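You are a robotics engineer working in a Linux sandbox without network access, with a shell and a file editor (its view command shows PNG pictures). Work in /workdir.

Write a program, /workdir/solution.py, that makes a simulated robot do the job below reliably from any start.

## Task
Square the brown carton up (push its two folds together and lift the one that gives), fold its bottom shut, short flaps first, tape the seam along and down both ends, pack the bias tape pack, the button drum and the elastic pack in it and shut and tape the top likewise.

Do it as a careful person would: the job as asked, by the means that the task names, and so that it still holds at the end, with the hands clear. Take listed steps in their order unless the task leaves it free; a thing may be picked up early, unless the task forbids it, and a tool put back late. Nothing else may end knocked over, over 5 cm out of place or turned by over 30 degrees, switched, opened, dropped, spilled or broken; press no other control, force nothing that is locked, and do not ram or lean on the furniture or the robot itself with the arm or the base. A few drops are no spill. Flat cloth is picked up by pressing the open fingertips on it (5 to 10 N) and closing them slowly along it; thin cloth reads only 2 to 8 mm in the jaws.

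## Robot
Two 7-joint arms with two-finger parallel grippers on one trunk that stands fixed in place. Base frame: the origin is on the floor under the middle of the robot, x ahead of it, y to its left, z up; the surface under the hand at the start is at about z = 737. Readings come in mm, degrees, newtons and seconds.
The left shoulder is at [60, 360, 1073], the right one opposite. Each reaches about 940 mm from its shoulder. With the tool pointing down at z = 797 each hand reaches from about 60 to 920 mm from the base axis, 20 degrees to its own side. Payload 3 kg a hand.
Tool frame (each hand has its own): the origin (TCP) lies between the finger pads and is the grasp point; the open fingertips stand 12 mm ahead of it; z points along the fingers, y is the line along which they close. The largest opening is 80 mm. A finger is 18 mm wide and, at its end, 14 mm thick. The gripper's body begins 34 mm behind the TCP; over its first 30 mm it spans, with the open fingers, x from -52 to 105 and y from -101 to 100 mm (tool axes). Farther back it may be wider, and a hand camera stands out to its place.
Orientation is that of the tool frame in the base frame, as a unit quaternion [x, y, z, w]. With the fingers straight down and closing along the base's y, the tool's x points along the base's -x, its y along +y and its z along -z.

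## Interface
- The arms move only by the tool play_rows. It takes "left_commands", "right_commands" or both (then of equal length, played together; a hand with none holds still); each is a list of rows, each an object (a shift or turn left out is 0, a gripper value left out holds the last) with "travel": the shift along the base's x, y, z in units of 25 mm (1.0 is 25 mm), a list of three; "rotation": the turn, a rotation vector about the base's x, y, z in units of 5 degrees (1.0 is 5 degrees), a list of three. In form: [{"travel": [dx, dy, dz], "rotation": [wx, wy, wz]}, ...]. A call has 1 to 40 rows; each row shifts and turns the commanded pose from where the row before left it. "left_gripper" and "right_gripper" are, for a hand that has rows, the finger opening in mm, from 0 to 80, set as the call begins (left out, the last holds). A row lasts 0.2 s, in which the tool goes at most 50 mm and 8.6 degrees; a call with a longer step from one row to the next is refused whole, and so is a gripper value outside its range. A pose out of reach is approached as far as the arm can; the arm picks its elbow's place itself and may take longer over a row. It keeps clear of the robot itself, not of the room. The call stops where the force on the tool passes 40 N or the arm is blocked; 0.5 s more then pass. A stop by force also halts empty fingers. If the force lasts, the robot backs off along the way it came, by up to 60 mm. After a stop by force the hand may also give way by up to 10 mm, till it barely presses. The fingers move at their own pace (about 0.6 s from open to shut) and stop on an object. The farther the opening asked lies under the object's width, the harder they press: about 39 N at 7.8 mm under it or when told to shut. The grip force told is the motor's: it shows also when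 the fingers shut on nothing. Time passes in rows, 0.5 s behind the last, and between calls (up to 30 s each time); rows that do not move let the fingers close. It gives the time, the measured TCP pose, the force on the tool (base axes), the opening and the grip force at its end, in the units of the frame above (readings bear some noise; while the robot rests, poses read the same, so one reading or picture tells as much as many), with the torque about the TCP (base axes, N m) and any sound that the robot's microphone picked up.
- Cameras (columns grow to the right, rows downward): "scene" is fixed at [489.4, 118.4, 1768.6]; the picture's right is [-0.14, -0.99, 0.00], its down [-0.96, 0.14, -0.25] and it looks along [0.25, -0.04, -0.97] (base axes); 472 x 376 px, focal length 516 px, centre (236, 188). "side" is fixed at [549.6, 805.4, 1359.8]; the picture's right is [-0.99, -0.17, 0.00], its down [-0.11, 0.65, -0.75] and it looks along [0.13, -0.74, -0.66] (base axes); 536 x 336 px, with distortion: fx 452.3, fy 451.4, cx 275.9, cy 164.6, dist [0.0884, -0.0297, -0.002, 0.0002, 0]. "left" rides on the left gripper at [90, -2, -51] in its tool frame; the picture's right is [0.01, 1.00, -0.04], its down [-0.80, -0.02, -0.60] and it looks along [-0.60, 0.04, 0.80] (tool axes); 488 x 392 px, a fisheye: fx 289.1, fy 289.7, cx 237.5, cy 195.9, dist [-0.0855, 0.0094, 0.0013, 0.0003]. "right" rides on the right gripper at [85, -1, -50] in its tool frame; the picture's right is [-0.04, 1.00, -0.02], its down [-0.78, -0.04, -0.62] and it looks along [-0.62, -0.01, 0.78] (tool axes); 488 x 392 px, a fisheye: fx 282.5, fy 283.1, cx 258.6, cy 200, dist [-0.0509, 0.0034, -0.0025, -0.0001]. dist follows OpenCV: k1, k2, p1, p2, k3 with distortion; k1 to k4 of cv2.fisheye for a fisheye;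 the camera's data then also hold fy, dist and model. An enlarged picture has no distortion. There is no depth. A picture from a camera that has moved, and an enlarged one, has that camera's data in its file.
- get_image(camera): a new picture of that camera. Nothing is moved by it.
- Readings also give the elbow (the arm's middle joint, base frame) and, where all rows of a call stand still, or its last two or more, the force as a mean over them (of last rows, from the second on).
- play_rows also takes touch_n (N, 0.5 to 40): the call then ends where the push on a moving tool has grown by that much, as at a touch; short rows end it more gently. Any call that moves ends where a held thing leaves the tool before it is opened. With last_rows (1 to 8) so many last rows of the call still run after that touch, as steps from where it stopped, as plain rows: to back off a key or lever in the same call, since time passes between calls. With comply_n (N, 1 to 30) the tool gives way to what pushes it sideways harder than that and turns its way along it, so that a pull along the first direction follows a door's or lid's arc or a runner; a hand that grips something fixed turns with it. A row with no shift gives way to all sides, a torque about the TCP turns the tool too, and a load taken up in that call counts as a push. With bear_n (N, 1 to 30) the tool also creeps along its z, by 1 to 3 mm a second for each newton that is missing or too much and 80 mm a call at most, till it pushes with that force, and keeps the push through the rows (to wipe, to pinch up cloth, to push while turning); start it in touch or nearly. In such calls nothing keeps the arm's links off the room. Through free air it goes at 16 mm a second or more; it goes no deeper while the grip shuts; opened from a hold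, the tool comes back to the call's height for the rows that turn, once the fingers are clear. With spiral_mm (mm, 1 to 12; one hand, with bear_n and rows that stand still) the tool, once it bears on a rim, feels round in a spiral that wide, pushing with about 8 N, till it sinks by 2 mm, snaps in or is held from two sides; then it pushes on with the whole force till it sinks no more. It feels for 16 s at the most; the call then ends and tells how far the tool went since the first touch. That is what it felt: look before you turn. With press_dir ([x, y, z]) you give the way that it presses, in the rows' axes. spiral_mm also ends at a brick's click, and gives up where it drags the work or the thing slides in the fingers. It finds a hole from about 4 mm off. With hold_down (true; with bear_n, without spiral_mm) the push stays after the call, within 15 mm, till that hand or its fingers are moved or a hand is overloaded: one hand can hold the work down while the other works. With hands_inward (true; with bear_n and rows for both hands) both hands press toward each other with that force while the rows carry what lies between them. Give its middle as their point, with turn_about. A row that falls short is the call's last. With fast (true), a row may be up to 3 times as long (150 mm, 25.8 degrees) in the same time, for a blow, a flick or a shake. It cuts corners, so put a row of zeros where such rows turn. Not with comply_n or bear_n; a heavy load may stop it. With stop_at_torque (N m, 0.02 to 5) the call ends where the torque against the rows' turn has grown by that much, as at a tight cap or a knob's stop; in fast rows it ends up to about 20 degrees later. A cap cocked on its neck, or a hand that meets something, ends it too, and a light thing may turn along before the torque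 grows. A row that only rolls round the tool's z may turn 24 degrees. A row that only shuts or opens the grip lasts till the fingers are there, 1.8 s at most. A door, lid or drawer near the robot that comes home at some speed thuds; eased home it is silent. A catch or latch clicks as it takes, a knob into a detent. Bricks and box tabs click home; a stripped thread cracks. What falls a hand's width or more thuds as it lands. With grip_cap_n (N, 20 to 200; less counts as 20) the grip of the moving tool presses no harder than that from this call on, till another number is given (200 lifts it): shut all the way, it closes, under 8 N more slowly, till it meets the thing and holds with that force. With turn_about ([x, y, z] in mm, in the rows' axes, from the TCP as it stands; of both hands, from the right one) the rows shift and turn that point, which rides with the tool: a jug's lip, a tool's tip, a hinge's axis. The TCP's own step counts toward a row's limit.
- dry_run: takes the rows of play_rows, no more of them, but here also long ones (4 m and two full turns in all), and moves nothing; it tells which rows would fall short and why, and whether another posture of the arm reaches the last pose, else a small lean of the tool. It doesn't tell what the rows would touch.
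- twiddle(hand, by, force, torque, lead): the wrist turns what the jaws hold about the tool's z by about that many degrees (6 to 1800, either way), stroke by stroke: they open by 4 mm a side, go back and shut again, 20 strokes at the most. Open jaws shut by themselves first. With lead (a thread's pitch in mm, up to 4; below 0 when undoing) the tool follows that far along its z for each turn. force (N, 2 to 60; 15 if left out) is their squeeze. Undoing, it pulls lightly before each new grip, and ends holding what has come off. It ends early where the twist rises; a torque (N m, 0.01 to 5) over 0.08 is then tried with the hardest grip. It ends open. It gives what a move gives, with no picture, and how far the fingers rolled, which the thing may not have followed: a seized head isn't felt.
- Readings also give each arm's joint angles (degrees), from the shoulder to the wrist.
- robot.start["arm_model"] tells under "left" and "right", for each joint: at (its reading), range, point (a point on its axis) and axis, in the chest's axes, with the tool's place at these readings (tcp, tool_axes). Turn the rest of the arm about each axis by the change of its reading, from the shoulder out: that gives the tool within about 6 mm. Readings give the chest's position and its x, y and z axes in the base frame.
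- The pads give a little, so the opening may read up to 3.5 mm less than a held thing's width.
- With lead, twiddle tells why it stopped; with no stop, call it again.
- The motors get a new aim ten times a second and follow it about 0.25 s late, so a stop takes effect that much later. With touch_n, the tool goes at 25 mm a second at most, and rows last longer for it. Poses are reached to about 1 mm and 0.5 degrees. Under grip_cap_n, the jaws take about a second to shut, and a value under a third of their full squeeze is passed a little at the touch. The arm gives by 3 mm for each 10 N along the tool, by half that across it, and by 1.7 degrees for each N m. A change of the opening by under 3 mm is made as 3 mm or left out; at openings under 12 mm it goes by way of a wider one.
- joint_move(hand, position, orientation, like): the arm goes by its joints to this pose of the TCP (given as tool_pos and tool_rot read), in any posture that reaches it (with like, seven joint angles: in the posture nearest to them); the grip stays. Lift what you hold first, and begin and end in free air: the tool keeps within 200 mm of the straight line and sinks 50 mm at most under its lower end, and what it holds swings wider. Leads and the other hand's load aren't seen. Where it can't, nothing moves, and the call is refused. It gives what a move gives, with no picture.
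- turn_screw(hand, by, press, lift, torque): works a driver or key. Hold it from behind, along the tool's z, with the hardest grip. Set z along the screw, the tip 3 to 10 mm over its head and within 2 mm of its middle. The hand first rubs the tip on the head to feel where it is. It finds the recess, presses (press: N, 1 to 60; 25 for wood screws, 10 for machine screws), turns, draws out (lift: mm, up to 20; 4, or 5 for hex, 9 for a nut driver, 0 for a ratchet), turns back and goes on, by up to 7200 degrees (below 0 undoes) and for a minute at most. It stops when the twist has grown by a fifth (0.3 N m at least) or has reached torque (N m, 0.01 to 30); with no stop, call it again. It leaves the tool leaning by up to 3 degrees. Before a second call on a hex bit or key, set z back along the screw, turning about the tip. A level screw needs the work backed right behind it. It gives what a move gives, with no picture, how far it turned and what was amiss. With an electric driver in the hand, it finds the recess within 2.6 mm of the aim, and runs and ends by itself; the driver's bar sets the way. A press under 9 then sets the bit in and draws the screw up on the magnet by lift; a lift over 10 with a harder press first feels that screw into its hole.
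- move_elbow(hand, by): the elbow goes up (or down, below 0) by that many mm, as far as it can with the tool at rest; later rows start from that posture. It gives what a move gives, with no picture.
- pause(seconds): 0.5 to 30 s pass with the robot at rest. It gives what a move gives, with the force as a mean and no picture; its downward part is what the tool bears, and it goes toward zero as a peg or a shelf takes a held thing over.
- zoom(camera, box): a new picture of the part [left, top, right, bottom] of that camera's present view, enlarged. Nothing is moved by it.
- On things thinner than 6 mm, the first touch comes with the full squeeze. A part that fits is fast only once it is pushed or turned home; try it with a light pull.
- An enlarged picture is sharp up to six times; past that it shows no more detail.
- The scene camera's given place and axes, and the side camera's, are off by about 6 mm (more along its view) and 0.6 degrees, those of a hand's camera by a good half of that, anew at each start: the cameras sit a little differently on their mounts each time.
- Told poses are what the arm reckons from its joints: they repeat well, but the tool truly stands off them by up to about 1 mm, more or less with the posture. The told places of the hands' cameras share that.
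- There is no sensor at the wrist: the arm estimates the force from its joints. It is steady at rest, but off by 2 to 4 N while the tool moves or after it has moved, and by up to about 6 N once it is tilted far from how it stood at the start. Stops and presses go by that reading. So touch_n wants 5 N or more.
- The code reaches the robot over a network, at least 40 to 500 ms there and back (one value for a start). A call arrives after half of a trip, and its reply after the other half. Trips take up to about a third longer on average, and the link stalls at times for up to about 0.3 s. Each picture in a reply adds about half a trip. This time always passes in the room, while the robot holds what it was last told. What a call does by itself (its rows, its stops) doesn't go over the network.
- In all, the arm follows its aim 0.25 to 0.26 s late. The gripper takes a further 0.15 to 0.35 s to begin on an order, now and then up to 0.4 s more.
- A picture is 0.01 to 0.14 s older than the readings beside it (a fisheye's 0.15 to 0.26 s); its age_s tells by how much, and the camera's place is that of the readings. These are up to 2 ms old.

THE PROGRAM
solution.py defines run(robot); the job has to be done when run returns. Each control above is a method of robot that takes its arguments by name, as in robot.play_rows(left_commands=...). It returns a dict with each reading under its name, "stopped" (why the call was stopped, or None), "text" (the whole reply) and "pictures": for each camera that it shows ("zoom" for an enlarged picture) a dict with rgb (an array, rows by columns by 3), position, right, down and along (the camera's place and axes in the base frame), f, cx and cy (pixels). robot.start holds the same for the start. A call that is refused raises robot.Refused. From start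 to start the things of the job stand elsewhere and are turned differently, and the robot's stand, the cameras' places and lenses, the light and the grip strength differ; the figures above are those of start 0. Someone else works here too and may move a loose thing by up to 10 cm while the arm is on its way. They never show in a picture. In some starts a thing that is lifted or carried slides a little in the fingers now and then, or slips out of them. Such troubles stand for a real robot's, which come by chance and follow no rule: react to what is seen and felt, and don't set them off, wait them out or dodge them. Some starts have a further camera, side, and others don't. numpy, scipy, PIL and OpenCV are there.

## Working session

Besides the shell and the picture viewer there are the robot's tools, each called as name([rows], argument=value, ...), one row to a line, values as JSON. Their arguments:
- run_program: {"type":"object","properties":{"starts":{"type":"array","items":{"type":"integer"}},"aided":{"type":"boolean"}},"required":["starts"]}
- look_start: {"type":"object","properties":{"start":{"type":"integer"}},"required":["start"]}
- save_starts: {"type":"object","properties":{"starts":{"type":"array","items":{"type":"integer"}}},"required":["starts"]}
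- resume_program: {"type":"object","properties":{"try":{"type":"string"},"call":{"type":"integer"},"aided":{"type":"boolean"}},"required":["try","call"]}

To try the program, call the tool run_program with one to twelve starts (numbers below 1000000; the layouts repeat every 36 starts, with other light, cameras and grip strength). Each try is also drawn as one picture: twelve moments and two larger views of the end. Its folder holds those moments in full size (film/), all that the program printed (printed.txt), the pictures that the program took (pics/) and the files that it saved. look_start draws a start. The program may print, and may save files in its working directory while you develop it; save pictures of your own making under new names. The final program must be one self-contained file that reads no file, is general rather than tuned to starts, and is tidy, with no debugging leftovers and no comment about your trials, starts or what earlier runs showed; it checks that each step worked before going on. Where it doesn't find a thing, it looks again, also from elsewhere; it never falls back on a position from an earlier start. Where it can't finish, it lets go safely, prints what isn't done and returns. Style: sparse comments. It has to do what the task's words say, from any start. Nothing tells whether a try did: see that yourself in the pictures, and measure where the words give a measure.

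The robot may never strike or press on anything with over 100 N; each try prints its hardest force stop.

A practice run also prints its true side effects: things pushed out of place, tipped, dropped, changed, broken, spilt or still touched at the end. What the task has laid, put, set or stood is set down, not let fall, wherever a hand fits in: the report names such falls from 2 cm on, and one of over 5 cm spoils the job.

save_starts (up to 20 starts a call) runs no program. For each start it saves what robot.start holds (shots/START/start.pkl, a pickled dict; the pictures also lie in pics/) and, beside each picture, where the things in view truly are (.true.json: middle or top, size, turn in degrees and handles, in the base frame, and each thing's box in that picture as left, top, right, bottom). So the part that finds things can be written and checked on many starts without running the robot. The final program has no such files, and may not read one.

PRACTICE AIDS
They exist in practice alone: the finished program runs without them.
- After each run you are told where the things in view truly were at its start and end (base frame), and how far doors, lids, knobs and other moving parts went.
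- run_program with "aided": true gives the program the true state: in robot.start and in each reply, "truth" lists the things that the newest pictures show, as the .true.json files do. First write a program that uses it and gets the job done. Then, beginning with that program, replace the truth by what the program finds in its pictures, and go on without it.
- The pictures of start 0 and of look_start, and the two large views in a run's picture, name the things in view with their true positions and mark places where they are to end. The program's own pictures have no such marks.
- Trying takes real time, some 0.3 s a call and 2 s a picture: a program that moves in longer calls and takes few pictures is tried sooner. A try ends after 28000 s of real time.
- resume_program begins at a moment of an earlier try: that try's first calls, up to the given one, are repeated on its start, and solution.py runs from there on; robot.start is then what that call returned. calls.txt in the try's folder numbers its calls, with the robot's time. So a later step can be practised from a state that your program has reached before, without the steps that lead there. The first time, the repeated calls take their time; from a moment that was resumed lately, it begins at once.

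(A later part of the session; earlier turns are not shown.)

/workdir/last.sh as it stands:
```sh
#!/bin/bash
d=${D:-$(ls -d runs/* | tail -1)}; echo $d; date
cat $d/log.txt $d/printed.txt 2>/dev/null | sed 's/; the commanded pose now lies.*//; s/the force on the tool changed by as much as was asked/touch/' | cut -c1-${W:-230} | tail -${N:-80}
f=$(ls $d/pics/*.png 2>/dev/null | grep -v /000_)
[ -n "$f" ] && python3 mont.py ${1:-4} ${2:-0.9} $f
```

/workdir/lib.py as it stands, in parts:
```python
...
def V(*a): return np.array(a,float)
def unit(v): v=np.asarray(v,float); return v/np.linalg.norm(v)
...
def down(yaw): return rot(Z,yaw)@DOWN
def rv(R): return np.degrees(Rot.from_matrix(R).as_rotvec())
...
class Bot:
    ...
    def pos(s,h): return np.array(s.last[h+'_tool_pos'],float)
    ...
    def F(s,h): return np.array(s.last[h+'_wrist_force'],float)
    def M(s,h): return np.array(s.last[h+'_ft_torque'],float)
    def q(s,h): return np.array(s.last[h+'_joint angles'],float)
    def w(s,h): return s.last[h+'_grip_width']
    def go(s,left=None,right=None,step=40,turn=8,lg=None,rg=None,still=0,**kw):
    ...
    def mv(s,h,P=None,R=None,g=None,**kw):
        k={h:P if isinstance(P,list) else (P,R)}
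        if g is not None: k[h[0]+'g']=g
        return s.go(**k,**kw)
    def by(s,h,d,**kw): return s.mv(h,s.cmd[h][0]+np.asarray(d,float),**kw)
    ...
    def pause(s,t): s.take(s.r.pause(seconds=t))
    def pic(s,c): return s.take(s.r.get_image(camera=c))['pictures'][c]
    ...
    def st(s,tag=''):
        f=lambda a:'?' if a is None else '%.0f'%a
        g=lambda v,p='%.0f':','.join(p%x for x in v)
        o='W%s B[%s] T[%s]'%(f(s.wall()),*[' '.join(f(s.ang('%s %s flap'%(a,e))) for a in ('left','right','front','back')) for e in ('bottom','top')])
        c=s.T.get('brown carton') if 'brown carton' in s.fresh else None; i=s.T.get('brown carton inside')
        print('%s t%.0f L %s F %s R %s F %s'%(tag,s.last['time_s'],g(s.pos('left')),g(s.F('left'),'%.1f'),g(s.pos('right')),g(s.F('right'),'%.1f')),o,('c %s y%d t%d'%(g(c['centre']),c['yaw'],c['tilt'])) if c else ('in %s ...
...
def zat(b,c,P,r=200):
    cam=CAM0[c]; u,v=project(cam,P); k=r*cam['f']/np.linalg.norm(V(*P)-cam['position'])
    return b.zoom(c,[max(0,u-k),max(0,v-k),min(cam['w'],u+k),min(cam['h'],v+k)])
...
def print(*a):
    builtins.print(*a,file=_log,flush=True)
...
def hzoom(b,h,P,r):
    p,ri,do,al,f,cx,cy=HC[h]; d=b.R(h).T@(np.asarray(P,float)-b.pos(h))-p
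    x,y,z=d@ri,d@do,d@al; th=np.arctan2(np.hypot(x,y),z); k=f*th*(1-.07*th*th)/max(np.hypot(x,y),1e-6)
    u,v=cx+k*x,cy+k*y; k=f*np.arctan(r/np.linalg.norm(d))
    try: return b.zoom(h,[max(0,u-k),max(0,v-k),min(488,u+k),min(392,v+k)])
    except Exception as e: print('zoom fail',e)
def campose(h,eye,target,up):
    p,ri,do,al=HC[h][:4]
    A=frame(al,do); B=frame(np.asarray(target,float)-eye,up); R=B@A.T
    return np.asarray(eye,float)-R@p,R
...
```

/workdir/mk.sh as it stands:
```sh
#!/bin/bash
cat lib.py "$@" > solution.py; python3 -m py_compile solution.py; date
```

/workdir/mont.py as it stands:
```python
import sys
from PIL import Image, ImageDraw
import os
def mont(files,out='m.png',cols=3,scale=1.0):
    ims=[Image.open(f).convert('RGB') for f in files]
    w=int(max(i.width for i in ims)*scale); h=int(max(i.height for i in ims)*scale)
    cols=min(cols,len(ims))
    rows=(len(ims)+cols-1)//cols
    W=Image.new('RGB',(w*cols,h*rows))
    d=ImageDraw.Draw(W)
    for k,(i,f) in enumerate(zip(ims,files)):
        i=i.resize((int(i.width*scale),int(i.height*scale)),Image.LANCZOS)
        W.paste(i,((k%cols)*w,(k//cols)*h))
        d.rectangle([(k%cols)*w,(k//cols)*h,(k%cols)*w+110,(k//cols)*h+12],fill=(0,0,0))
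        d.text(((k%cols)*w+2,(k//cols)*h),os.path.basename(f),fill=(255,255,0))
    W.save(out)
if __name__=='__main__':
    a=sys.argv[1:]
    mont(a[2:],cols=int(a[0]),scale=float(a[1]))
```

```bash
cd /workdir; ./last.sh 3 1.1
```

```text
runs/007_start0
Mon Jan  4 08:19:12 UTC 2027
0 t16 L 520,288,750 F 1.4,22.4,1.9 R 520,-99,753 F -0.5,-19.3,-1.9 W2 B[0 -0 0 0] T[0 ? 0 0] c 533,170,739 y-89 t0
z4 t17 L 520,288,750 F 1.4,23.8,2.0 R 520,-98,756 F 0.4,-22.4,-1.8 W4 B[0 -0 0 0] T[0 ? 0 0] c 534,170,739 y-90 t0
z8 t18 L 520,289,750 F 1.5,24.0,2.2 R 520,-98,761 F 0.6,-22.9,0.7 W5 B[0 -0 0 0] T[0 ? 0 0] c 535,170,739 y-90 t0
z12 t19 L 520,289,750 F 1.3,24.0,2.3 R 520,-97,765 F 0.5,-23.6,0.3 W7 B[0 -0 0 0] T[0 ? 0 0] c 535,170,739 y-90 t0
z20 t20 L 520,289,750 F 1.5,24.3,2.3 R 521,-96,773 F 0.3,-22.9,1.0 W10 B[0 -0 0 0] T[0 ? 0 0] c 535,170,739 y-90 t0
z30 t21 L 520,289,750 F 1.5,24.2,2.8 R 520,-95,784 F 1.5,-20.5,0.2 W14 B[0 -0 0 0] T[0 ? 0 0] c 535,170,739 y-90 t0
z40 t22 L 520,289,750 F 1.5,24.3,2.3 R 520,-92,795 F 0.7,-22.5,3.2 W19 B[0 -0 0 0] T[0 ? 0 0] c 535,170,739 y-90 t0
th20 t24 L 520,290,750 F 0.9,6.5,0.8 R 520,-92,798 F 1.3,-4.4,-0.6 W16 B[0 -0 0 0] T[0 ? 0 0] c 535,171,742 y-90 t2
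th30 t26 L 520,291,750 F 0.4,7.2,0.2 R 520,-82,822 F -0.1,-6.4,0.3 W26 B[0 -0 0 0] T[0 ? 0 0] c 535,171,741 y-90 t1
th45 t27 L 520,291,750 F 0.8,7.3,-0.9 R 520,-57,854 F 0.0,-6.7,1.6 W45 B[0 -0 0 0] T[0 ? 0 0] c 535,170,739 y-90 t0
th60 t30 L 521,296,752 F 0.4,0.9,1.3 R 520,-25,878 F 2.0,-4.3,0.3 W61 B[0 -0 0 0] T[0 ? 0 0] c 536,172,742 y-90 t2
th75 t32 L 521,296,752 F 0.5,0.4,1.7 R 520,11,892 F -0.4,-2.8,-0.7 W77 B[0 -0 0 0] T[0 ? 0 0] c 535,172,743 y-90 t2
75 t32 L 521,296,752 F 0.5,0.4,1.7 R 520,11,892 F -0.4,-2.8,-0.7 W77 B[0 -0 0 0] T[0 ? 0 0] in 491,170,819 y-90
th65 t33 L 521,296,752 F 1.7,0.0,1.2 R 520,-13,884 F 1.8,-2.0,-0.1 W67 B[0 -0 0 0] T[0 ? 0 0] in 491,170,820 y-90
th55 t35 L 521,296,752 F 1.6,-0.4,1.4 R 520,-36,870 F -0.8,-0.7,-1.3 W56 B[0 -0 0 0] T[0 ? 0 0] in 491,171,820 y-90
th45 t36 L 521,296,752 F 1.5,-0.7,1.7 R 519,-55,853 F 1.4,-1.6,0.0 W46 B[0 -0 0 0] T[0 ? 0 0] in 490,170,818 y-90
th35 t37 L 521,296,752 F 1.5,-0.6,1.6 R 519,-73,833 F 0.9,0.5,-0.5 W35 B[0 -0 0 0] T[0 ? 0 0] in 491,171,818 y-90
th25 t39 L 521,296,752 F 1.3,-1.1,1.7 R 520,-85,811 F 1.6,-1.1,0.3 W25 B[0 -0 0 0] T[0 ? 0 0] in 491,171,818 y-90
rel t40 L 521,296,752 F 1.2,-2.5,1.3 R 519,-125,811 F 1.0,-0.5,-0.7 W25 B[0 -0 0 0] T[0 ? 0 0] in 491,172,816 y-90
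10s t50 L 521,296,752 F 1.0,-1.6,1.3 R 519,-125,811 F 0.9,-1.2,-0.6 W25 B[0 -0 0 0] T[0 ? 0 0] in 491,172,816 y-90
real 53.93561625480652
```

```bash
cd /workdir; cat >> lib.py <<'E'
def gunR(phi,gz=Y):
    gz=unit(gz); f=np.cross(Z,gz); p=np.radians(phi)
    gx=f*np.cos(p)-Z*np.sin(p); gy=np.cross(gz,gx)
    return np.column_stack([-gx,gy,-gz])
ROLLER=V(-183,-32.5,4)
def gunpose(P,phi,gz=Y):
    R=gunR(phi,gz); return (np.asarray(P,float)-R@ROLLER,R)
E
cat > exp/e5.py <<'E'
def run(robot):
    b=Bot(robot); t0=time.time()
    g=V(778.6,471.7,770)
    b.go(left=(g+Z*80,down(12)),right=(V(560,-50,950),down(90)),lg=50); b.pause(.5); b.st('above'); print(b.M('left'))
    b.mv('left',g,step=15); b.st('at')
    b.mv('left',g=0,still=3); b.st('grip'); print(b.w('left'),b.last['left_gripper_force']); b.pic('left')
    b.by('left',Z*60,step=10,still=3); b.st('lift'); print(b.M('left'),b.T['red tape gun'])
    b.mv('left',V(650,450,1000),step=25,still=3);print(b.M('left'),b.T['red tape gun'])
    P=V(520,200,900)
    for gz in (Y,-X,unit([-1,1,0])):
      for phi in (-45,0,45,90):
        p,R=gunpose(P,phi,gz)
        print(gz,phi,robot.dry_run(left_commands=[{'travel':((p-b.pos('left'))/25).tolist(),'rotation':(rv(R@b.R('left').T)/5).tolist()}])['text'])
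    b.mv('left',V(600,400,1000),down(-80),step=25,turn=6,still=3);print(b.M('left'),b.T['red tape gun'],b.q('left'))
    N=b.pos('left')+b.R('left')@ROLLER
    for e in (V(0,-10,250),V(150,-120,100),V(0,-180,70),V(-140,-120,70)):
        b.mv('right',*campose('right',N+e,N,Y+Z)); hzoom(b,'right',N,45); print(b.q('right'),b.pos('right')-b.cmd['right'][0])
    print(b.pos('left'),b.last['left_tool_rot'],b.T['red tape gun'])
E
./mk.sh exp/e5.py
```

```text
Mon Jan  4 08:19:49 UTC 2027
```

run_program(starts=[0], aided=true)

```text
start 0: the program ran to its end; ended at 28 s after 28 calls; force stops 0; side effects: tape gun is still touched; picture: runs/008_start0/film.png
truly, at the start (base frame, mm): brown carton middle [676.0, 270.0, 739.0], turned -92.0 degrees; bias tape pack middle [707.0, -217.0, 765.0], turned -46.0 degrees; brown carton inside top [631.0, 272.0, 816.0], turned -92.0 degrees; button drum middle [677.0, -121.0, 766.0], turned -99.0 degrees; elastic pack middle [766.0, -140.0, 764.0], turned 176.0 degrees; brown carton left bottom flap middle [592.0, 309.0, 745.0], turned to 0.0 degrees (shut 90.0, open 0.0); brown carton front bottom flap middle [587.0, 274.0, 739.0], turned to 0.0 degrees (shut 90.0, open 0.0); brown carton left wall middle [677.0, 305.0, 745.0], turned to 2.0 degrees (shut 90.0, open 0.0); brown carton back bottom flap middle [581.0, 124.0, 748.0], turned to 0.0 degrees (shut 90.0, open 0.0); brown carton right bottom flap middle [583.0, 89.0, 741.0], turned to -0.0 degrees (shut 90.0, open 0.0); brown carton back wall middle [669.0, 120.0, 748.0], turned to 178.0 degrees (shut 90.0, open 0.0); brown carton left top flap middle [762.0, 301.0, 745.0], turned to 0.0 degrees (shut 90.0, open 0.0); brown carton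 front top flap middle [765.0, 266.0, 739.0], turned to 0.0 degrees (shut 90.0, open 0.0); order board middle [725.0, -175.0, 743.0], turned -99.0 degrees; brown carton right wall middle [668.0, 85.0, 741.0], turned to 2.0 degrees (shut 90.0, open 0.0); small yellow t-shirt middle [645.0, -415.0, 790.0], its own corners (two of the hem, then the upper outer ends) [[634.0, -493.0, 760.0], [640.0, -421.0, 760.0], [752.0, -387.0, 760.0], [559.0, -453.0, 760.0]], the middle of its top edge [685.0, -337.0, 764.0], 20% lying open
truly, at the end (base frame, mm): brown carton middle [676.0, 270.0, 739.0], turned -92.0 degrees; bias tape pack middle [707.0, -217.0, 765.0], turned -46.0 degrees; brown carton inside top [631.0, 272.0, 816.0], turned -92.0 degrees; button drum middle [677.0, -121.0, 766.0], turned -99.0 degrees; elastic pack middle [766.0, -140.0, 764.0], turned 176.0 degrees; red tape gun middle [625.0, 362.0, 996.0], turned -80.0 degrees; brown carton left bottom flap middle [592.0, 309.0, 745.0], turned to 0.0 degrees (shut 90.0, open 0.0); brown carton left wall middle [677.0, 305.0, 745.0], turned to 2.0 degrees (shut 90.0, open 0.0); brown carton front bottom flap middle [587.0, 274.0, 739.0], turned to 0.0 degrees (shut 90.0, open 0.0); brown carton back bottom flap middle [581.0, 124.0, 748.0], turned to 0.0 degrees (shut 90.0, open 0.0); brown carton right bottom flap middle [583.0, 89.0, 741.0], turned to -0.0 degrees (shut 90.0, open 0.0); brown carton left top flap middle [762.0, 301.0, 745.0], turned to 0.0 degrees (shut 90.0, open 0.0); brown carton back wall middle [669.0, 120.0, 748.0], turned to 178.0 degrees (shut 90.0, open 0.0); brown carton front top flap middle [765.0, 266.0, 739.0], turned to 0.0 degrees (shut 90.0, open 0.0); brown carton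 back top flap middle [758.0, 116.0, 748.0], turned to 0.0 degrees (shut 90.0, open 0.0)
truly, parts that move: brown carton left bottom flap turns from 90 (shut) to 0 (open) degrees: 0 at the start, 0 to 0 on the way, 0 at the end; brown carton front bottom flap turns from 90 (shut) to 0 (open) degrees: 0 at the start, 0 to 0 on the way, 0 at the end; brown carton left wall turns from 90 (shut) to 0 (open) degrees: 2 at the start, 2 to 2 on the way, 2 at the end; brown carton back bottom flap turns from 90 (shut) to 0 (open) degrees: 0 at the start, 0 to 0 on the way, 0 at the end; brown carton right bottom flap turns from 90 (shut) to 0 (open) degrees: -0 at the start, -0 to -0 on the way, -0 at the end; brown carton back wall turns from 90 (shut) to 0 (open) degrees: 178 at the start, 178 to 178 on the way, 178 at the end; brown carton left top flap turns from 90 (shut) to 0 (open) degrees: 0 at the start, 0 to 0 on the way, 0 at the end; brown carton front top flap turns from 90 (shut) to 0 (open) degrees: 0 at the start, 0 to 0 on the way, 0 at the end
```

```bash
cd /workdir; ./last.sh 3 1.0
```

```text
runs/008_start0
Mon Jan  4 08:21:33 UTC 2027
above t4 L 779,471,850 F -0.9,-0.6,0.1 R 560,-50,950 F 1.2,-0.3,-0.4 W2 B[0 -0 ? 0] T[0 ? 0 ?] c 676,270,739 y-92 t0
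[ 0.1 -0.1 -0. ]
at t6 L 779,472,771 F -0.6,-0.4,1.9 R 559,-50,950 F 0.7,-0.3,-0.3 W2 B[0 -0 0 0] T[0 ? 0 ?] c 676,270,739 y-92 t0
grip t8 L 779,471,771 F 1.5,0.3,1.0 R 560,-50,950 F 0.8,-0.2,-0.4 W2 B[0 -0 0 0] T[0 ? 0 ?] c 676,270,739 y-92 t0
21.9 39.0
lift t10 L 779,472,830 F 0.9,1.0,-3.8 R 560,-50,950 F 0.6,0.0,0.1 W2 B[0 -0 ? 0] T[0 ? 0 ?] c 676,270,739 y-92 t0
[-0.1  0.3 -0.1] {'name': 'red tape gun', 'centre': [816.0, 497.0, 825.0], 'size': [307.0, 125.0, 58.0], 'yaw': 12.0, 'tilt': 0, 'foot_top_z': [796.0, 854.0], 'handles': [[728.0, 461.0, 825.0]]}
[-0.2  0.3 -0.1] {'name': 'red tape gun', 'centre': [688.0, 475.0, 996.0], 'size': [307.0, 125.0, 58.0], 'yaw': 12.0, 'tilt': 0, 'foot_top_z': [967.0, 1025.0], 'handles': [[600.0, 439.0, 996.0]]}
[0. 1. 0.] -45 every row is in reach
[0. 1. 0.] 0 left hand would fall short: row 1 (row 1: joint 7 at its end (1 is at the shoulder); short by 30.0 mm and 20.0 degrees; another posture of the arm reaches the last pose)
[0. 1. 0.] 45 every row is in reach
[0. 1. 0.] 90 every row is in reach
[-1. -0. -0.] -45 left hand would fall short: row 1 (row 1: joint 5, 7 at its end (1 is at the shoulder); short by 82.0 mm and 32.0 degrees; another posture of the arm reaches the last pose)
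[-1. -0. -0.] 0 left hand would fall short: row 1 (row 1: joint 5 at its end (1 is at the shoulder); short by 32.0 mm and 25.0 degrees; another posture of the arm reaches the last pose)
[-1. -0. -0.] 45 left hand would fall short: row 1 (row 1: joint 5 at its end (1 is at the shoulder); short by 5.0 mm and 4.0 degrees; no clear posture reaches the last pose from here; it does with the tool turned by [0.0, 11.0, 1
[-1. -0. -0.] 90 left hand would fall short: row 1 (row 1: joint 5 at its end (1 is at the shoulder); short by 64.0 mm and 34.0 degrees; another posture of the arm reaches the last pose)
[-0.7  0.7  0. ] -45 every row is in reach
[-0.7  0.7  0. ] 0 left hand would fall short: row 1 (row 1: joint 5, 7 at its end (1 is at the shoulder); short by 6.0 mm and 6.0 degrees; another posture of the arm reaches the last pose)
[-0.7  0.7  0. ] 45 every row is in reach
[-0.7  0.7  0. ] 90 every row is in reach
[ 0.2  0.2 -0.1] {'name': 'red tape gun', 'centre': [625.0, 362.0, 996.0], 'size': [307.0, 125.0, 58.0], 'yaw': -80.0, 'tilt': 0, 'foot_top_z': [966.0, 1026.0], 'handles': [[592.0, 451.0, 996.0]]} [ -8.3   3.9   4.  124.7  -0.2  5
   >> right hand out of reach, approached as far as the arm can: row 7 (row 7: the arm is stretched; short by 32.0 mm and 3.0 degrees)
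[ 45.5  56.5   8.5  29.4 -22.6 110.6 -45.2] [ -15.7 -113.6  -80.6]
   >> right hand out of reach, approached as far as the arm can: row 5 (row 5: the arm is stretched; short by 9.0 mm and 4.0 degrees)
[ 29.3  62.4  17.8  25.5  -2.3 109.  -65.8] [-55.1 -82.9 -48.9]
[ 19.7   9.6  20.8 123.8  15.1  23.3 -45.8] [-56.  -82.1 -48.5]
[ 58.6   9.1  -2.7 122.7 -65.   46.6  60.3] [-55.4 -81.4 -48.4]
[ 600.5  400.9 1000.1] [0.643, 0.766, 0.001, -0.001] {'name': 'red tape gun', 'centre': [625.0, 362.0, 996.0], 'size': [307.0, 125.0, 58.0], 'yaw': -80.0, 'tilt': 0, 'foot_top_z': [966.0, 1025.0], 'handles': [[592.0, 451.0, 996.0]
```

View /workdir/m.png

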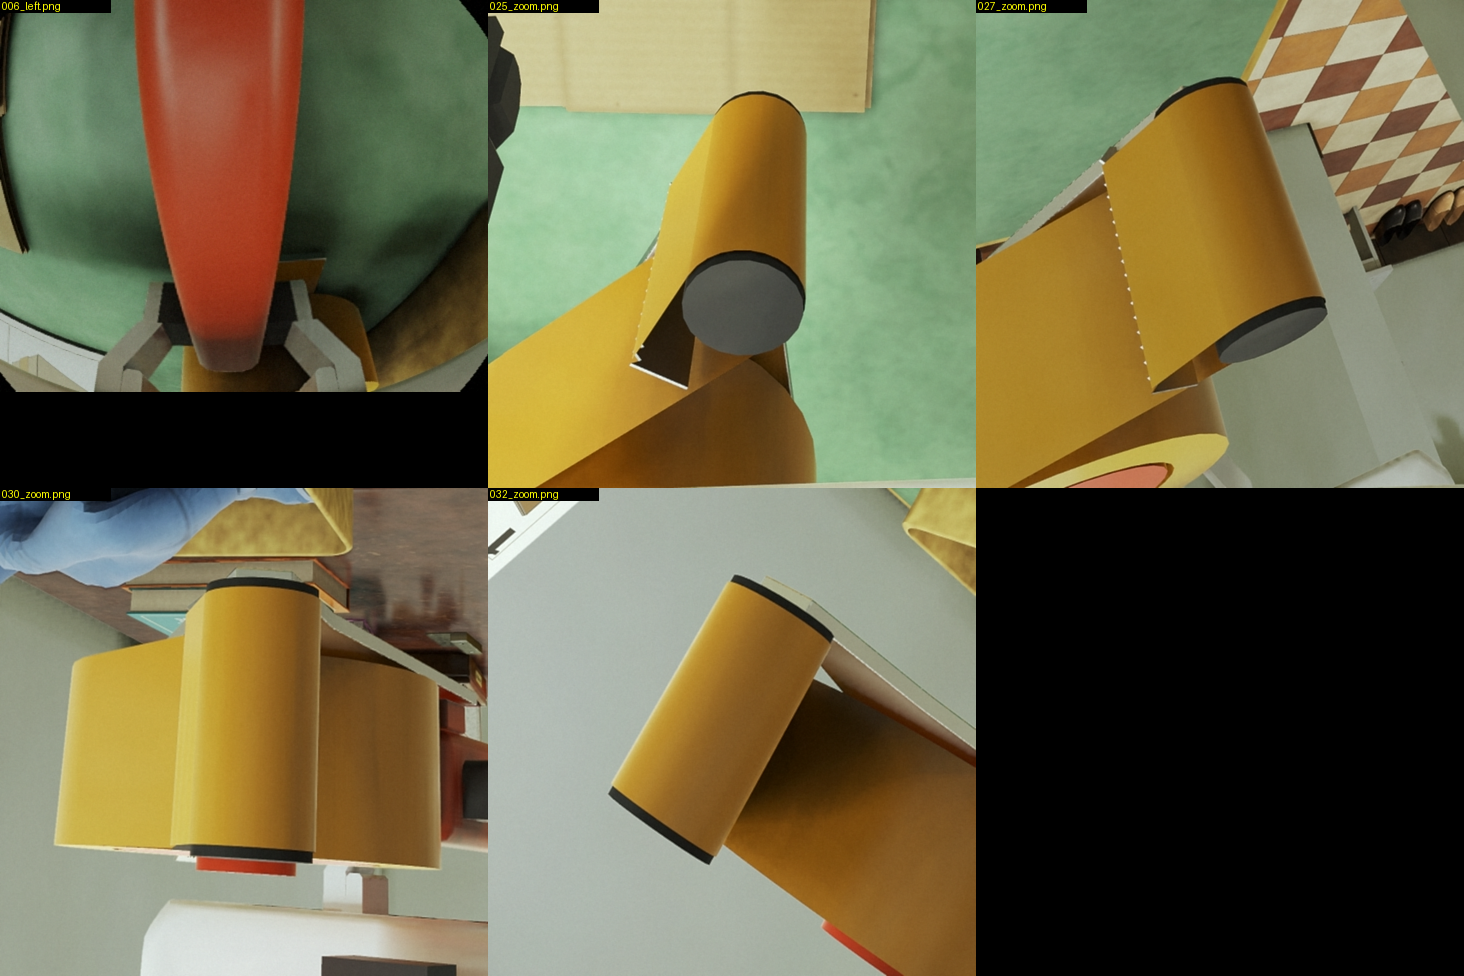

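```bash
cd /workdir; head -9 runs/008_start0/calls.txt
cat > exp/e6.py <<'E'
def run(robot):
    b=Bot(robot); t0=time.time()
    def st(t):
        print(t,'roller',b.pos('left')+b.R('left')@ROLLER,'F',b.F('left'),'M',b.M('left')*10,'w',b.w('left'),'q',b.q('left').round())
    b.mv('right',V(670,30,790),down(90),g=0); b.mv('right',V(670,30,757),step=8)
    b.mv('left',*gunpose(V(570,180,850),60),step=25,turn=6,still=2); st('a')
    b.mv('left',*gunpose(V(570,180,772),60),step=15,still=2); st('b')
    for z in (766,763,760,757):
        b.mv('left',*gunpose(V(570,180,z),60),still=2); st(z)
    for x in (580,600,620):
        b.mv('left',*gunpose(V(x,180,757),60),step=8,still=2); st(x)
    zat(b,'scene',V(600,180,750),90)
    for x,z in ((630,762),(650,775),(680,780),(670,780)):
        b.mv('left',*gunpose(V(x,180,z),60),step=8,still=2); st((x,z))
    zat(b,'scene',V(620,180,750),90); zat(b,'side',V(620,180,750),90)
    for x,z in ((690,765),(690,757),(710,757)):
        b.mv('left',*gunpose(V(x,180,z),60),step=8,still=2); st((x,z))
    zat(b,'scene',V(640,180,750),90); zat(b,'side',V(640,180,750),90)
    b.mv('left',*gunpose(V(740,180,765),60),step=8,still=2); st('up')
    for phi in (80,100,115,125,135,140,145):
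        b.mv('left',[gunpose(V(740+max(0,phi-120)*.3,180,765+max(0,phi-120)*.5),p) for p in (phi-5,phi)],step=25,still=2); st(phi)
    b.mv('left',*gunpose(V(760,180,820),145),step=8,still=2); st('up')
    b.mv('left',*gunpose(V(700,300,900),90),step=20,still=2); st('away')
    zat(b,'scene',V(660,180,750),120); zat(b,'side',V(660,180,750),120)
E
./mk.sh exp/e6.py
```

```text
1 3.0 s play_rows
2 4.0 s pause
3 5.8 s play_rows
4 8.0 s play_rows
5 8.1 s get_image
6 10.5 s play_rows
7 13.5 s play_rows
8 13.6 s dry_run
9 13.6 s dry_run
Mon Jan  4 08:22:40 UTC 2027
```

resume_program(try="008_start0", call=7, aided=true)

```text
start 0: the program ran to its end; ended at 62 s after 35 calls; force stops 1, the hardest at 47 N; side effects: post carton back is still touched; tape gun is still touched; picture: runs/009_start0/film.png
truly, at the start (base frame, mm): brown carton middle [676.0, 270.0, 739.0], turned -92.0 degrees; bias tape pack middle [707.0, -217.0, 765.0], turned -46.0 degrees; brown carton inside top [631.0, 272.0, 816.0], turned -92.0 degrees; button drum middle [677.0, -121.0, 766.0], turned -99.0 degrees; elastic pack middle [766.0, -140.0, 764.0], turned 176.0 degrees; brown carton left bottom flap middle [592.0, 309.0, 745.0], turned to 0.0 degrees (shut 90.0, open 0.0); brown carton front bottom flap middle [587.0, 274.0, 739.0], turned to 0.0 degrees (shut 90.0, open 0.0); brown carton left wall middle [677.0, 305.0, 745.0], turned to 2.0 degrees (shut 90.0, open 0.0); brown carton back bottom flap middle [581.0, 124.0, 748.0], turned to 0.0 degrees (shut 90.0, open 0.0); brown carton right bottom flap middle [583.0, 89.0, 741.0], turned to -0.0 degrees (shut 90.0, open 0.0); brown carton back wall middle [669.0, 120.0, 748.0], turned to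 178.0 degrees (shut 90.0, open 0.0); brown carton left top flap middle [762.0, 301.0, 745.0], turned to 0.0 degrees (shut 90.0, open 0.0); brown carton front top flap middle [765.0, 266.0, 739.0], turned to 0.0 degrees (shut 90.0, open 0.0); order board middle [725.0, -175.0, 743.0], turned -99.0 degrees; brown carton right wall middle [668.0, 85.0, 741.0], turned to 2.0 degrees (shut 90.0, open 0.0); small yellow t-shirt middle [645.0, -415.0, 790.0], its own corners (two of the hem, then the upper outer ends) [[634.0, -493.0, 760.0], [640.0, -421.0, 760.0], [752.0, -387.0, 760.0], [559.0, -453.0, 760.0]], the middle of its top edge [685.0, -337.0, 764.0], 20% lying open
truly, at the end (base frame, mm): brown carton middle [678.0, 270.0, 741.0], turned -93.0 degrees; bias tape pack middle [707.0, -217.0, 765.0], turned -46.0 degrees; brown carton inside top [634.0, 271.0, 818.0], turned -93.0 degrees; button drum middle [677.0, -121.0, 766.0], turned -99.0 degrees; elastic pack middle [766.0, -140.0, 764.0], turned 176.0 degrees; brown carton right wall middle [669.0, 85.0, 740.0], turned to 2.0 degrees (shut 90.0, open 0.0); red tape gun middle [651.0, 301.0, 1040.0], turned 56.0 degrees; brown carton back wall middle [670.0, 120.0, 747.0], turned to 178.0 degrees (shut 90.0, open 0.0); brown carton right top flap middle [753.0, 81.0, 740.0], turned to -0.0 degrees (shut 90.0, open 0.0); brown carton right bottom flap middle [584.0, 90.0, 740.0], turned to 0.0 degrees (shut 90.0, open 0.0); brown carton back top flap middle [759.0, 115.0, 747.0], turned to 0.4 degrees (shut 90.0, open 0.0); brown carton back bottom flap middle [582.0, 125.0, 747.0], turned to 0.4 degrees (shut 90.0, open 0.0); order board middle [725.0, -175.0, 743.0], turned -99.0 degrees; brown carton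 front top flap middle [767.0, 265.0, 741.0], turned to -0.0 degrees (shut 90.0, open 0.0); brown carton front bottom flap middle [590.0, 274.0, 741.0], turned to 0.1 degrees (shut 90.0, open 0.0); brown carton left wall middle [680.0, 305.0, 748.0], turned to 2.0 degrees (shut 90.0, open 0.0)
truly, parts that move: brown carton left bottom flap turns from 90 (shut) to 0 (open) degrees: 0 at the start, 0 to 0 on the way, 0 at the end; brown carton front bottom flap turns from 90 (shut) to 0 (open) degrees: 0 at the start, 0 to 0.1 on the way, 0.1 at the end; brown carton left wall turns from 90 (shut) to 0 (open) degrees: 2 at the start, 2 to 2 on the way, 2 at the end; brown carton back bottom flap turns from 90 (shut) to 0 (open) degrees: 0 at the start, 0 to 0.5 on the way, 0.4 at the end; brown carton right bottom flap turns from 90 (shut) to 0 (open) degrees: -0 at the start, -0 to -0 on the way, 0 at the end; brown carton back wall turns from 90 (shut) to 0 (open) degrees: 178 at the start, 178 to 178 on the way, 178 at the end; brown carton left top flap turns from 90 (shut) to 0 (open) degrees: 0 at the start, 0 to 0 on the way, 0 at the end; brown carton front top flap turns from 90 (shut) to 0 (open) degrees: 0 at the start, 0 to 0 on the way, -0 at the end
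```

```bash
cd /workdir; ./last.sh 4 0.85
```

```text
runs/009_start0
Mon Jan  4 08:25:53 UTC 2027
a roller [569.8 180.2 849.8] F [ 6.  -1.1 -1.7] M [ 2.7 -2.4 -7.7] w 21.9 q [-10.  24.   8. 116.  85.  90.  71.]
b roller [569.7 179.7 772.3] F [ 4.5  0.  -1.6] M [ 3.  -3.7 -6. ] w 21.9 q [-10.  33.   8. 113.  84.  89.  64.]
766 roller [569.8 179.9 765.2] F [ 3.8  0.  -0.4] M [ 4.  -3.4 -5.1] w 21.9 q [-10.  34.   8. 113.  84.  88.  64.]
763 roller [569.5 179.7 763. ] F [ 4.8 -1.5  1.6] M [ 4.5 -2.7 -5.8] w 21.9 q [-10.  34.   8. 112.  84.  88.  63.]
760 roller [568.1 179.6 762.8] F [ 4.9 -2.9  6.5] M [ 4.5  0.  -5.2] w 21.9 q [-10.  35.   8. 112.  84.  88.  64.]
757 roller [568.2 179.6 762.2] F [ 4.8 -1.4 13.2] M [ 6.4  2.8 -4.8] w 21.9 q [-10.  35.   8. 112.  84.  88.  64.]
580 roller [574.7 179.3 762.1] F [ 2.  -1.9 10.1] M [ 3.   6.2 -3.7] w 21.9 q [-10.  36.   8. 110.  84.  88.  66.]
600 roller [594.9 179.1 762.6] F [ 2.2 -2.8 10. ] M [ 2.9  6.6 -3.9] w 21.9 q [-10.  38.   8. 106.  84.  88.  68.]
620 roller [615.5 179.8 762.8] F [ 1.4 -0.9  8.3] M [ 2.   5.2 -3.7] w 21.9 q [ -9.  41.   8. 101.  84.  88.  69.]
(630, 762) roller [627.9 180.4 763.4] F [ 3.2 -1.5  1.8] M [-0.3 -0.6 -4.3] w 21.9 q [-9. 42.  8. 99. 84. 88. 70.]
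(650, 775) roller [649.9 179.1 774.5] F [ 3.2 -1.1 -2.6] M [ 1.3 -3.6 -4.7] w 21.9 q [-9. 44.  8. 95. 84. 88. 72.]
(680, 780) roller [679.5 179.7 779.1] F [ 3.7 -1.3 -2.2] M [ 1.9 -3.2 -4.7] w 21.9 q [-9. 48.  8. 87. 83. 88. 76.]
(670, 780) roller [669.7 179.9 779.5] F [ 6.1 -3.2 -3.5] M [ 0.3 -3.7 -6.6] w 21.9 q [-9. 46.  8. 90. 83. 88. 75.]
(690, 765) roller [689.6 179.3 764. ] F [ 3.3 -1.8 -3.2] M [ 0.3 -3.1 -4.2] w 21.9 q [-9. 51.  8. 83. 83. 88. 76.]
(690, 757) roller [688.9 179.1 763. ] F [ 5.3 -0.6  9.9] M [ 2.   2.3 -5. ] w 21.9 q [-9. 52.  8. 83. 83. 88. 77.]
(710, 757) roller [705.7 179.5 763.1] F [ 3.5 -1.3  7. ] M [ 1.7  4.6 -6.3] w 21.9 q [-8. 55.  8. 77. 83. 88. 80.]
up roller [739.1 180.  763.9] F [ 4.7 -1.4 -3. ] M [ 1.3 -3.8 -6.1] w 21.9 q [-8. 61.  8. 66. 82. 88. 83.]
80 roller [739.7 179.  764. ] F [ 6.7 -1.3 -2.8] M [-0.4 -3.  -8. ] w 21.9 q [-9. 48.  8. 88. 84. 88. 55.]
100 roller [739.4 180.  764. ] F [ 4.6 -0.9 -3.1] M [ 0.7 -1.7 -5.9] w 21.9 q [-10.  40.   8. 103.  84.  88.  28.]
115 roller [740.1 179.1 764.3] F [ 5.7 -0.5 -2.6] M [ 1.2  0.1 -7.3] w 21.9 q [-11.  38.   9. 111.  84.  88.   7.]
125 roller [740.7 179.6 766.2] F [ 5.1 -1.4 -2.1] M [ 2.2 -1.6 -5.9] w 21.9 q [-12.  37.   9. 115.  83.  87.  -6.]
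135 roller [743.8 179.1 772.3] F [ 4.7 -0.9  4.4] M [ 2.8 -0.3 -6.4] w 21.9 q [-12.  38.   9. 117.  83.  87. -19.]
140 roller [743.9 179.4 782.6] F [-2.8 -0.4 26.7] M [ 5.4  1.  -6. ] w 21.9 q [-12.  38.   9. 119.  83.  86. -26.]
   >> stopped in row 3 (left hand): the force on the tool passed its limit at 47 N (the readings are from after the stop); the commanded pose is now the measured one
145 roller [743.4 178.2 786.9] F [ 2.2 -1.   3.3] M [-0.2  0.3 -5.7] w 21.9 q [-12.  38.  10. 119.  83.  86. -29.]
up roller [761.  180.  819.7] F [ 4.4 -1.5 -3.1] M [ 0.4  0.  -5.2] w 21.9 q [-13.  36.  10. 118.  83.  87. -29.]
away roller [702.6 299.9 899.8] F [ 3.7 -1.4 -3.4] M [ 0.5 -1.8 -5.8] w 21.9 q [-20.  26.   5. 103.  78. 100.  49.]
```

View /workdir/m.png

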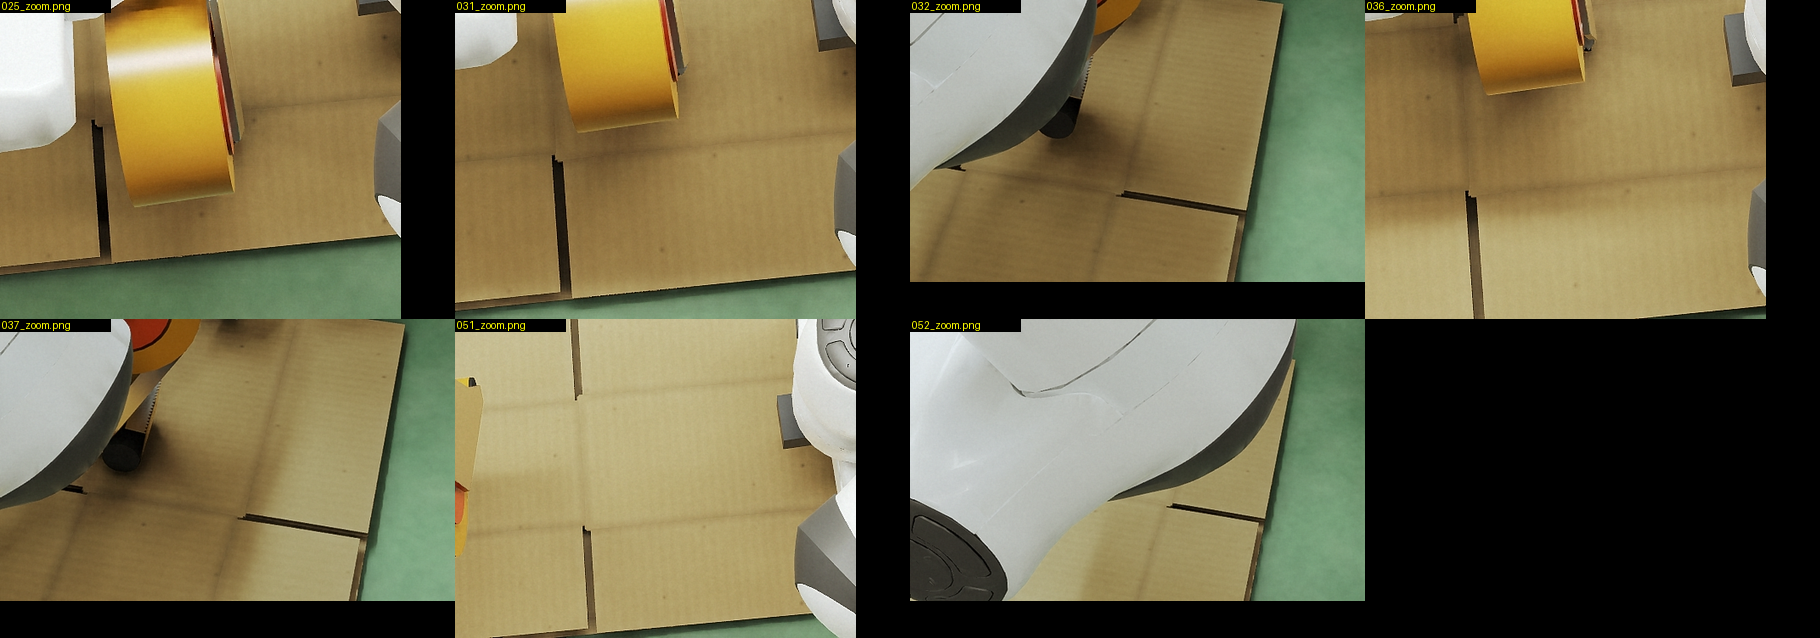

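```bash
cd /workdir; 
cat > exp/e7.py <<'E'
def run(robot):
    b=Bot(robot); t0=time.time()
    def st(t):
        print(t,'roller',b.pos('left')+b.R('left')@ROLLER,'F',b.F('left'),'M',b.M('left')*10)
    b.mv('right',V(670,130,790),down(90),g=0); b.mv('right',V(670,130,757),step=8)
    y=304
    b.mv('left',*gunpose(V(690,y,850),40),step=25,turn=6,still=2); st('a')
    b.mv('left',*gunpose(V(690,y,758),40),step=10,still=2); st('b')
    for x in (710,740,770):
        b.mv('left',*gunpose(V(x,y,756),40),step=8,still=2); st(x)
    zat(b,'scene',V(700,y,750),120)
    b.mv('left',*gunpose(V(780,y,790),40),step=8,still=2); st('up')
    zat(b,'scene',V(700,y,750),120)
    b.mv('left',*gunpose(V(700,450,900),60),step=20,still=2); st('away')
    zat(b,'scene',V(700,y,750),160); print(list(b.T))
E
./mk.sh exp/e7.py
```

```text
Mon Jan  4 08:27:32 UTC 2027
```

resume_program(try="008_start0", call=7, aided=true)

```text
start 0: the program ran to its end; ended at 32 s after 12 calls; force stops 0; side effects: post carton back is still touched; tape gun is still touched; picture: runs/010_start0/film.png
truly, at the start (base frame, mm): brown carton middle [676.0, 270.0, 739.0], turned -92.0 degrees; bias tape pack middle [707.0, -217.0, 765.0], turned -46.0 degrees; brown carton inside top [631.0, 272.0, 816.0], turned -92.0 degrees; button drum middle [677.0, -121.0, 766.0], turned -99.0 degrees; elastic pack middle [766.0, -140.0, 764.0], turned 176.0 degrees; brown carton left bottom flap middle [592.0, 309.0, 745.0], turned to 0.0 degrees (shut 90.0, open 0.0); brown carton front bottom flap middle [587.0, 274.0, 739.0], turned to 0.0 degrees (shut 90.0, open 0.0); brown carton left wall middle [677.0, 305.0, 745.0], turned to 2.0 degrees (shut 90.0, open 0.0);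 brown carton back bottom flap middle [581.0, 124.0, 748.0], turned to 0.0 degrees (shut 90.0, open 0.0); brown carton right bottom flap middle [583.0, 89.0, 741.0], turned to -0.0 degrees (shut 90.0, open 0.0); brown carton back wall middle [669.0, 120.0, 748.0], turned to 178.0 degrees (shut 90.0, open 0.0); brown carton left top flap middle [762.0, 301.0, 745.0], turned to 0.0 degrees (shut 90.0, open 0.0); brown carton front top flap middle [765.0, 266.0, 739.0], turned to 0.0 degrees (shut 90.0, open 0.0); order board middle [725.0, -175.0, 743.0], turned -99.0 degrees; brown carton right wall middle [668.0, 85.0, 741.0], turned to 2.0 degrees (shut 90.0, open 0.0); small yellow t-shirt middle [645.0, -415.0, 790.0], its own corners (two of the hem, then the upper outer ends) [[634.0, -493.0, 760.0], [640.0, -421.0, 760.0], [752.0, -387.0, 760.0], [559.0, -453.0, 760.0]], the middle of its top edge [685.0, -337.0, 764.0], 20% lying open
truly, at the end (base frame, mm): brown carton middle [676.0, 272.0, 743.0], turned -92.0 degrees; bias tape pack middle [707.0, -217.0, 765.0], turned -46.0 degrees; brown carton inside top [632.0, 271.0, 819.0], turned -92.0 degrees; button drum middle [677.0, -121.0, 766.0], turned -99.0 degrees; elastic pack middle [766.0, -140.0, 764.0], turned 176.0 degrees; brown carton back wall middle [670.0, 122.0, 747.0], turned to 178.0 degrees (shut 90.0, open 0.0); red tape gun middle [602.0, 556.0, 1019.0], turned 53.0 degrees; brown carton back top flap middle [759.0, 118.0, 747.0], turned to 0.0 degrees (shut 90.0, open 0.0); brown carton back bottom flap middle [581.0, 125.0, 747.0], turned to 0.0 degrees (shut 90.0, open 0.0); brown carton front top flap middle [765.0, 268.0, 743.0], turned to 0.0 degrees (shut 90.0, open 0.0); brown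 carton front bottom flap middle [588.0, 275.0, 743.0], turned to 0.0 degrees (shut 90.0, open 0.0); brown carton left wall middle [678.0, 307.0, 750.0], turned to 2.0 degrees (shut 90.0, open 0.0); brown carton left top flap middle [763.0, 303.0, 750.0], turned to 0.0 degrees (shut 90.0, open 0.0); brown carton left bottom flap middle [593.0, 310.0, 750.0], turned to 0.0 degrees (shut 90.0, open 0.0); order board middle [725.0, -175.0, 743.0], turned -99.0 degrees; carton leaflet middle [1008.0, 190.0, 870.0], turned -95.0 degrees
truly, parts that move: brown carton left bottom flap turns from 90 (shut) to 0 (open) degrees: 0 at the start, 0 to 0 on the way, 0 at the end; brown carton front bottom flap turns from 90 (shut) to 0 (open) degrees: 0 at the start, 0 to 0 on the way, 0 at the end; brown carton left wall turns from 90 (shut) to 0 (open) degrees: 2 at the start, 2 to 2 on the way, 2 at the end; brown carton back bottom flap turns from 90 (shut) to 0 (open) degrees: 0 at the start, 0 to 0 on the way, 0 at the end; brown carton right bottom flap turns from 90 (shut) to 0 (open) degrees: -0 at the start, -0 to -0 on the way, 0 at the end; brown carton back wall turns from 90 (shut) to 0 (open) degrees: 178 at the start, 178 to 178 on the way, 178 at the end; brown carton left top flap turns from 90 (shut) to 0 (open) degrees: 0 at the start, 0 to 0 on the way, 0 at the end; brown carton front top flap turns from 90 (shut) to 0 (open) degrees: 0 at the start, 0 to 0 on the way, 0 at the end
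```

```bash
cd /workdir; ./last.sh 4 0.85
```

```text
runs/010_start0
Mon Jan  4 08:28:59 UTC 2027
   >> left hand out of reach, approached as far as the arm can: row 13 (row 13: the arm is stretched; short by 9.0 mm and 6.0 degrees)
a roller [793.  469.8 848. ] F [ 1.3 -2.6 -3.1] M [ 1.1 -0.5 -3.2]
b roller [793.2 470.7 758.5] F [-0.6 -2.4  4.2] M [ 3.5 -2.  -0.9]
   >> left hand out of reach, approached as far as the arm can: row 2 (row 2: the arm is stretched; short by 7.0 mm and 0.0 degrees)
710 roller [800.6 472.4 757.8] F [-1.5 -3.3  4.4] M [ 5.9 -2.  -1.5]
   >> left hand out of reach, approached as far as the arm can: row 1 (row 1: the arm is stretched; short by 7.0 mm and 0.0 degrees)
740 roller [800.5 472.5 757.8] F [ 0.9 -4.   2.5] M [ 7.5 -1.6 -3.5]
   >> left hand out of reach, approached as far as the arm can: row 1 (row 1: the arm is stretched; short by 7.0 mm and 0.0 degrees)
770 roller [800.4 472.4 757.7] F [ 0.1 -3.8  5. ] M [ 6.2 -1.1 -2.5]
   >> left hand out of reach, approached as far as the arm can: row 2 (row 2: the arm is stretched; short by 8.0 mm and 0.0 degrees)
up roller [798.1 471.  760.4] F [ 1.8 -1.7 -3.3] M [ 0.5  0.  -2.8]
away roller [707.7 616.7 933.1] F [ 1.8 -2.2 -1.5] M [ 1.7  1.1 -2.4]
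['brown carton', 'bias tape pack', 'brown carton inside', 'button drum', 'elastic pack', 'red tape gun', 'brown carton right bottom flap', 'brown carton back bottom flap', 'brown carton right wall', 'brown carton back wall', 'orde
```

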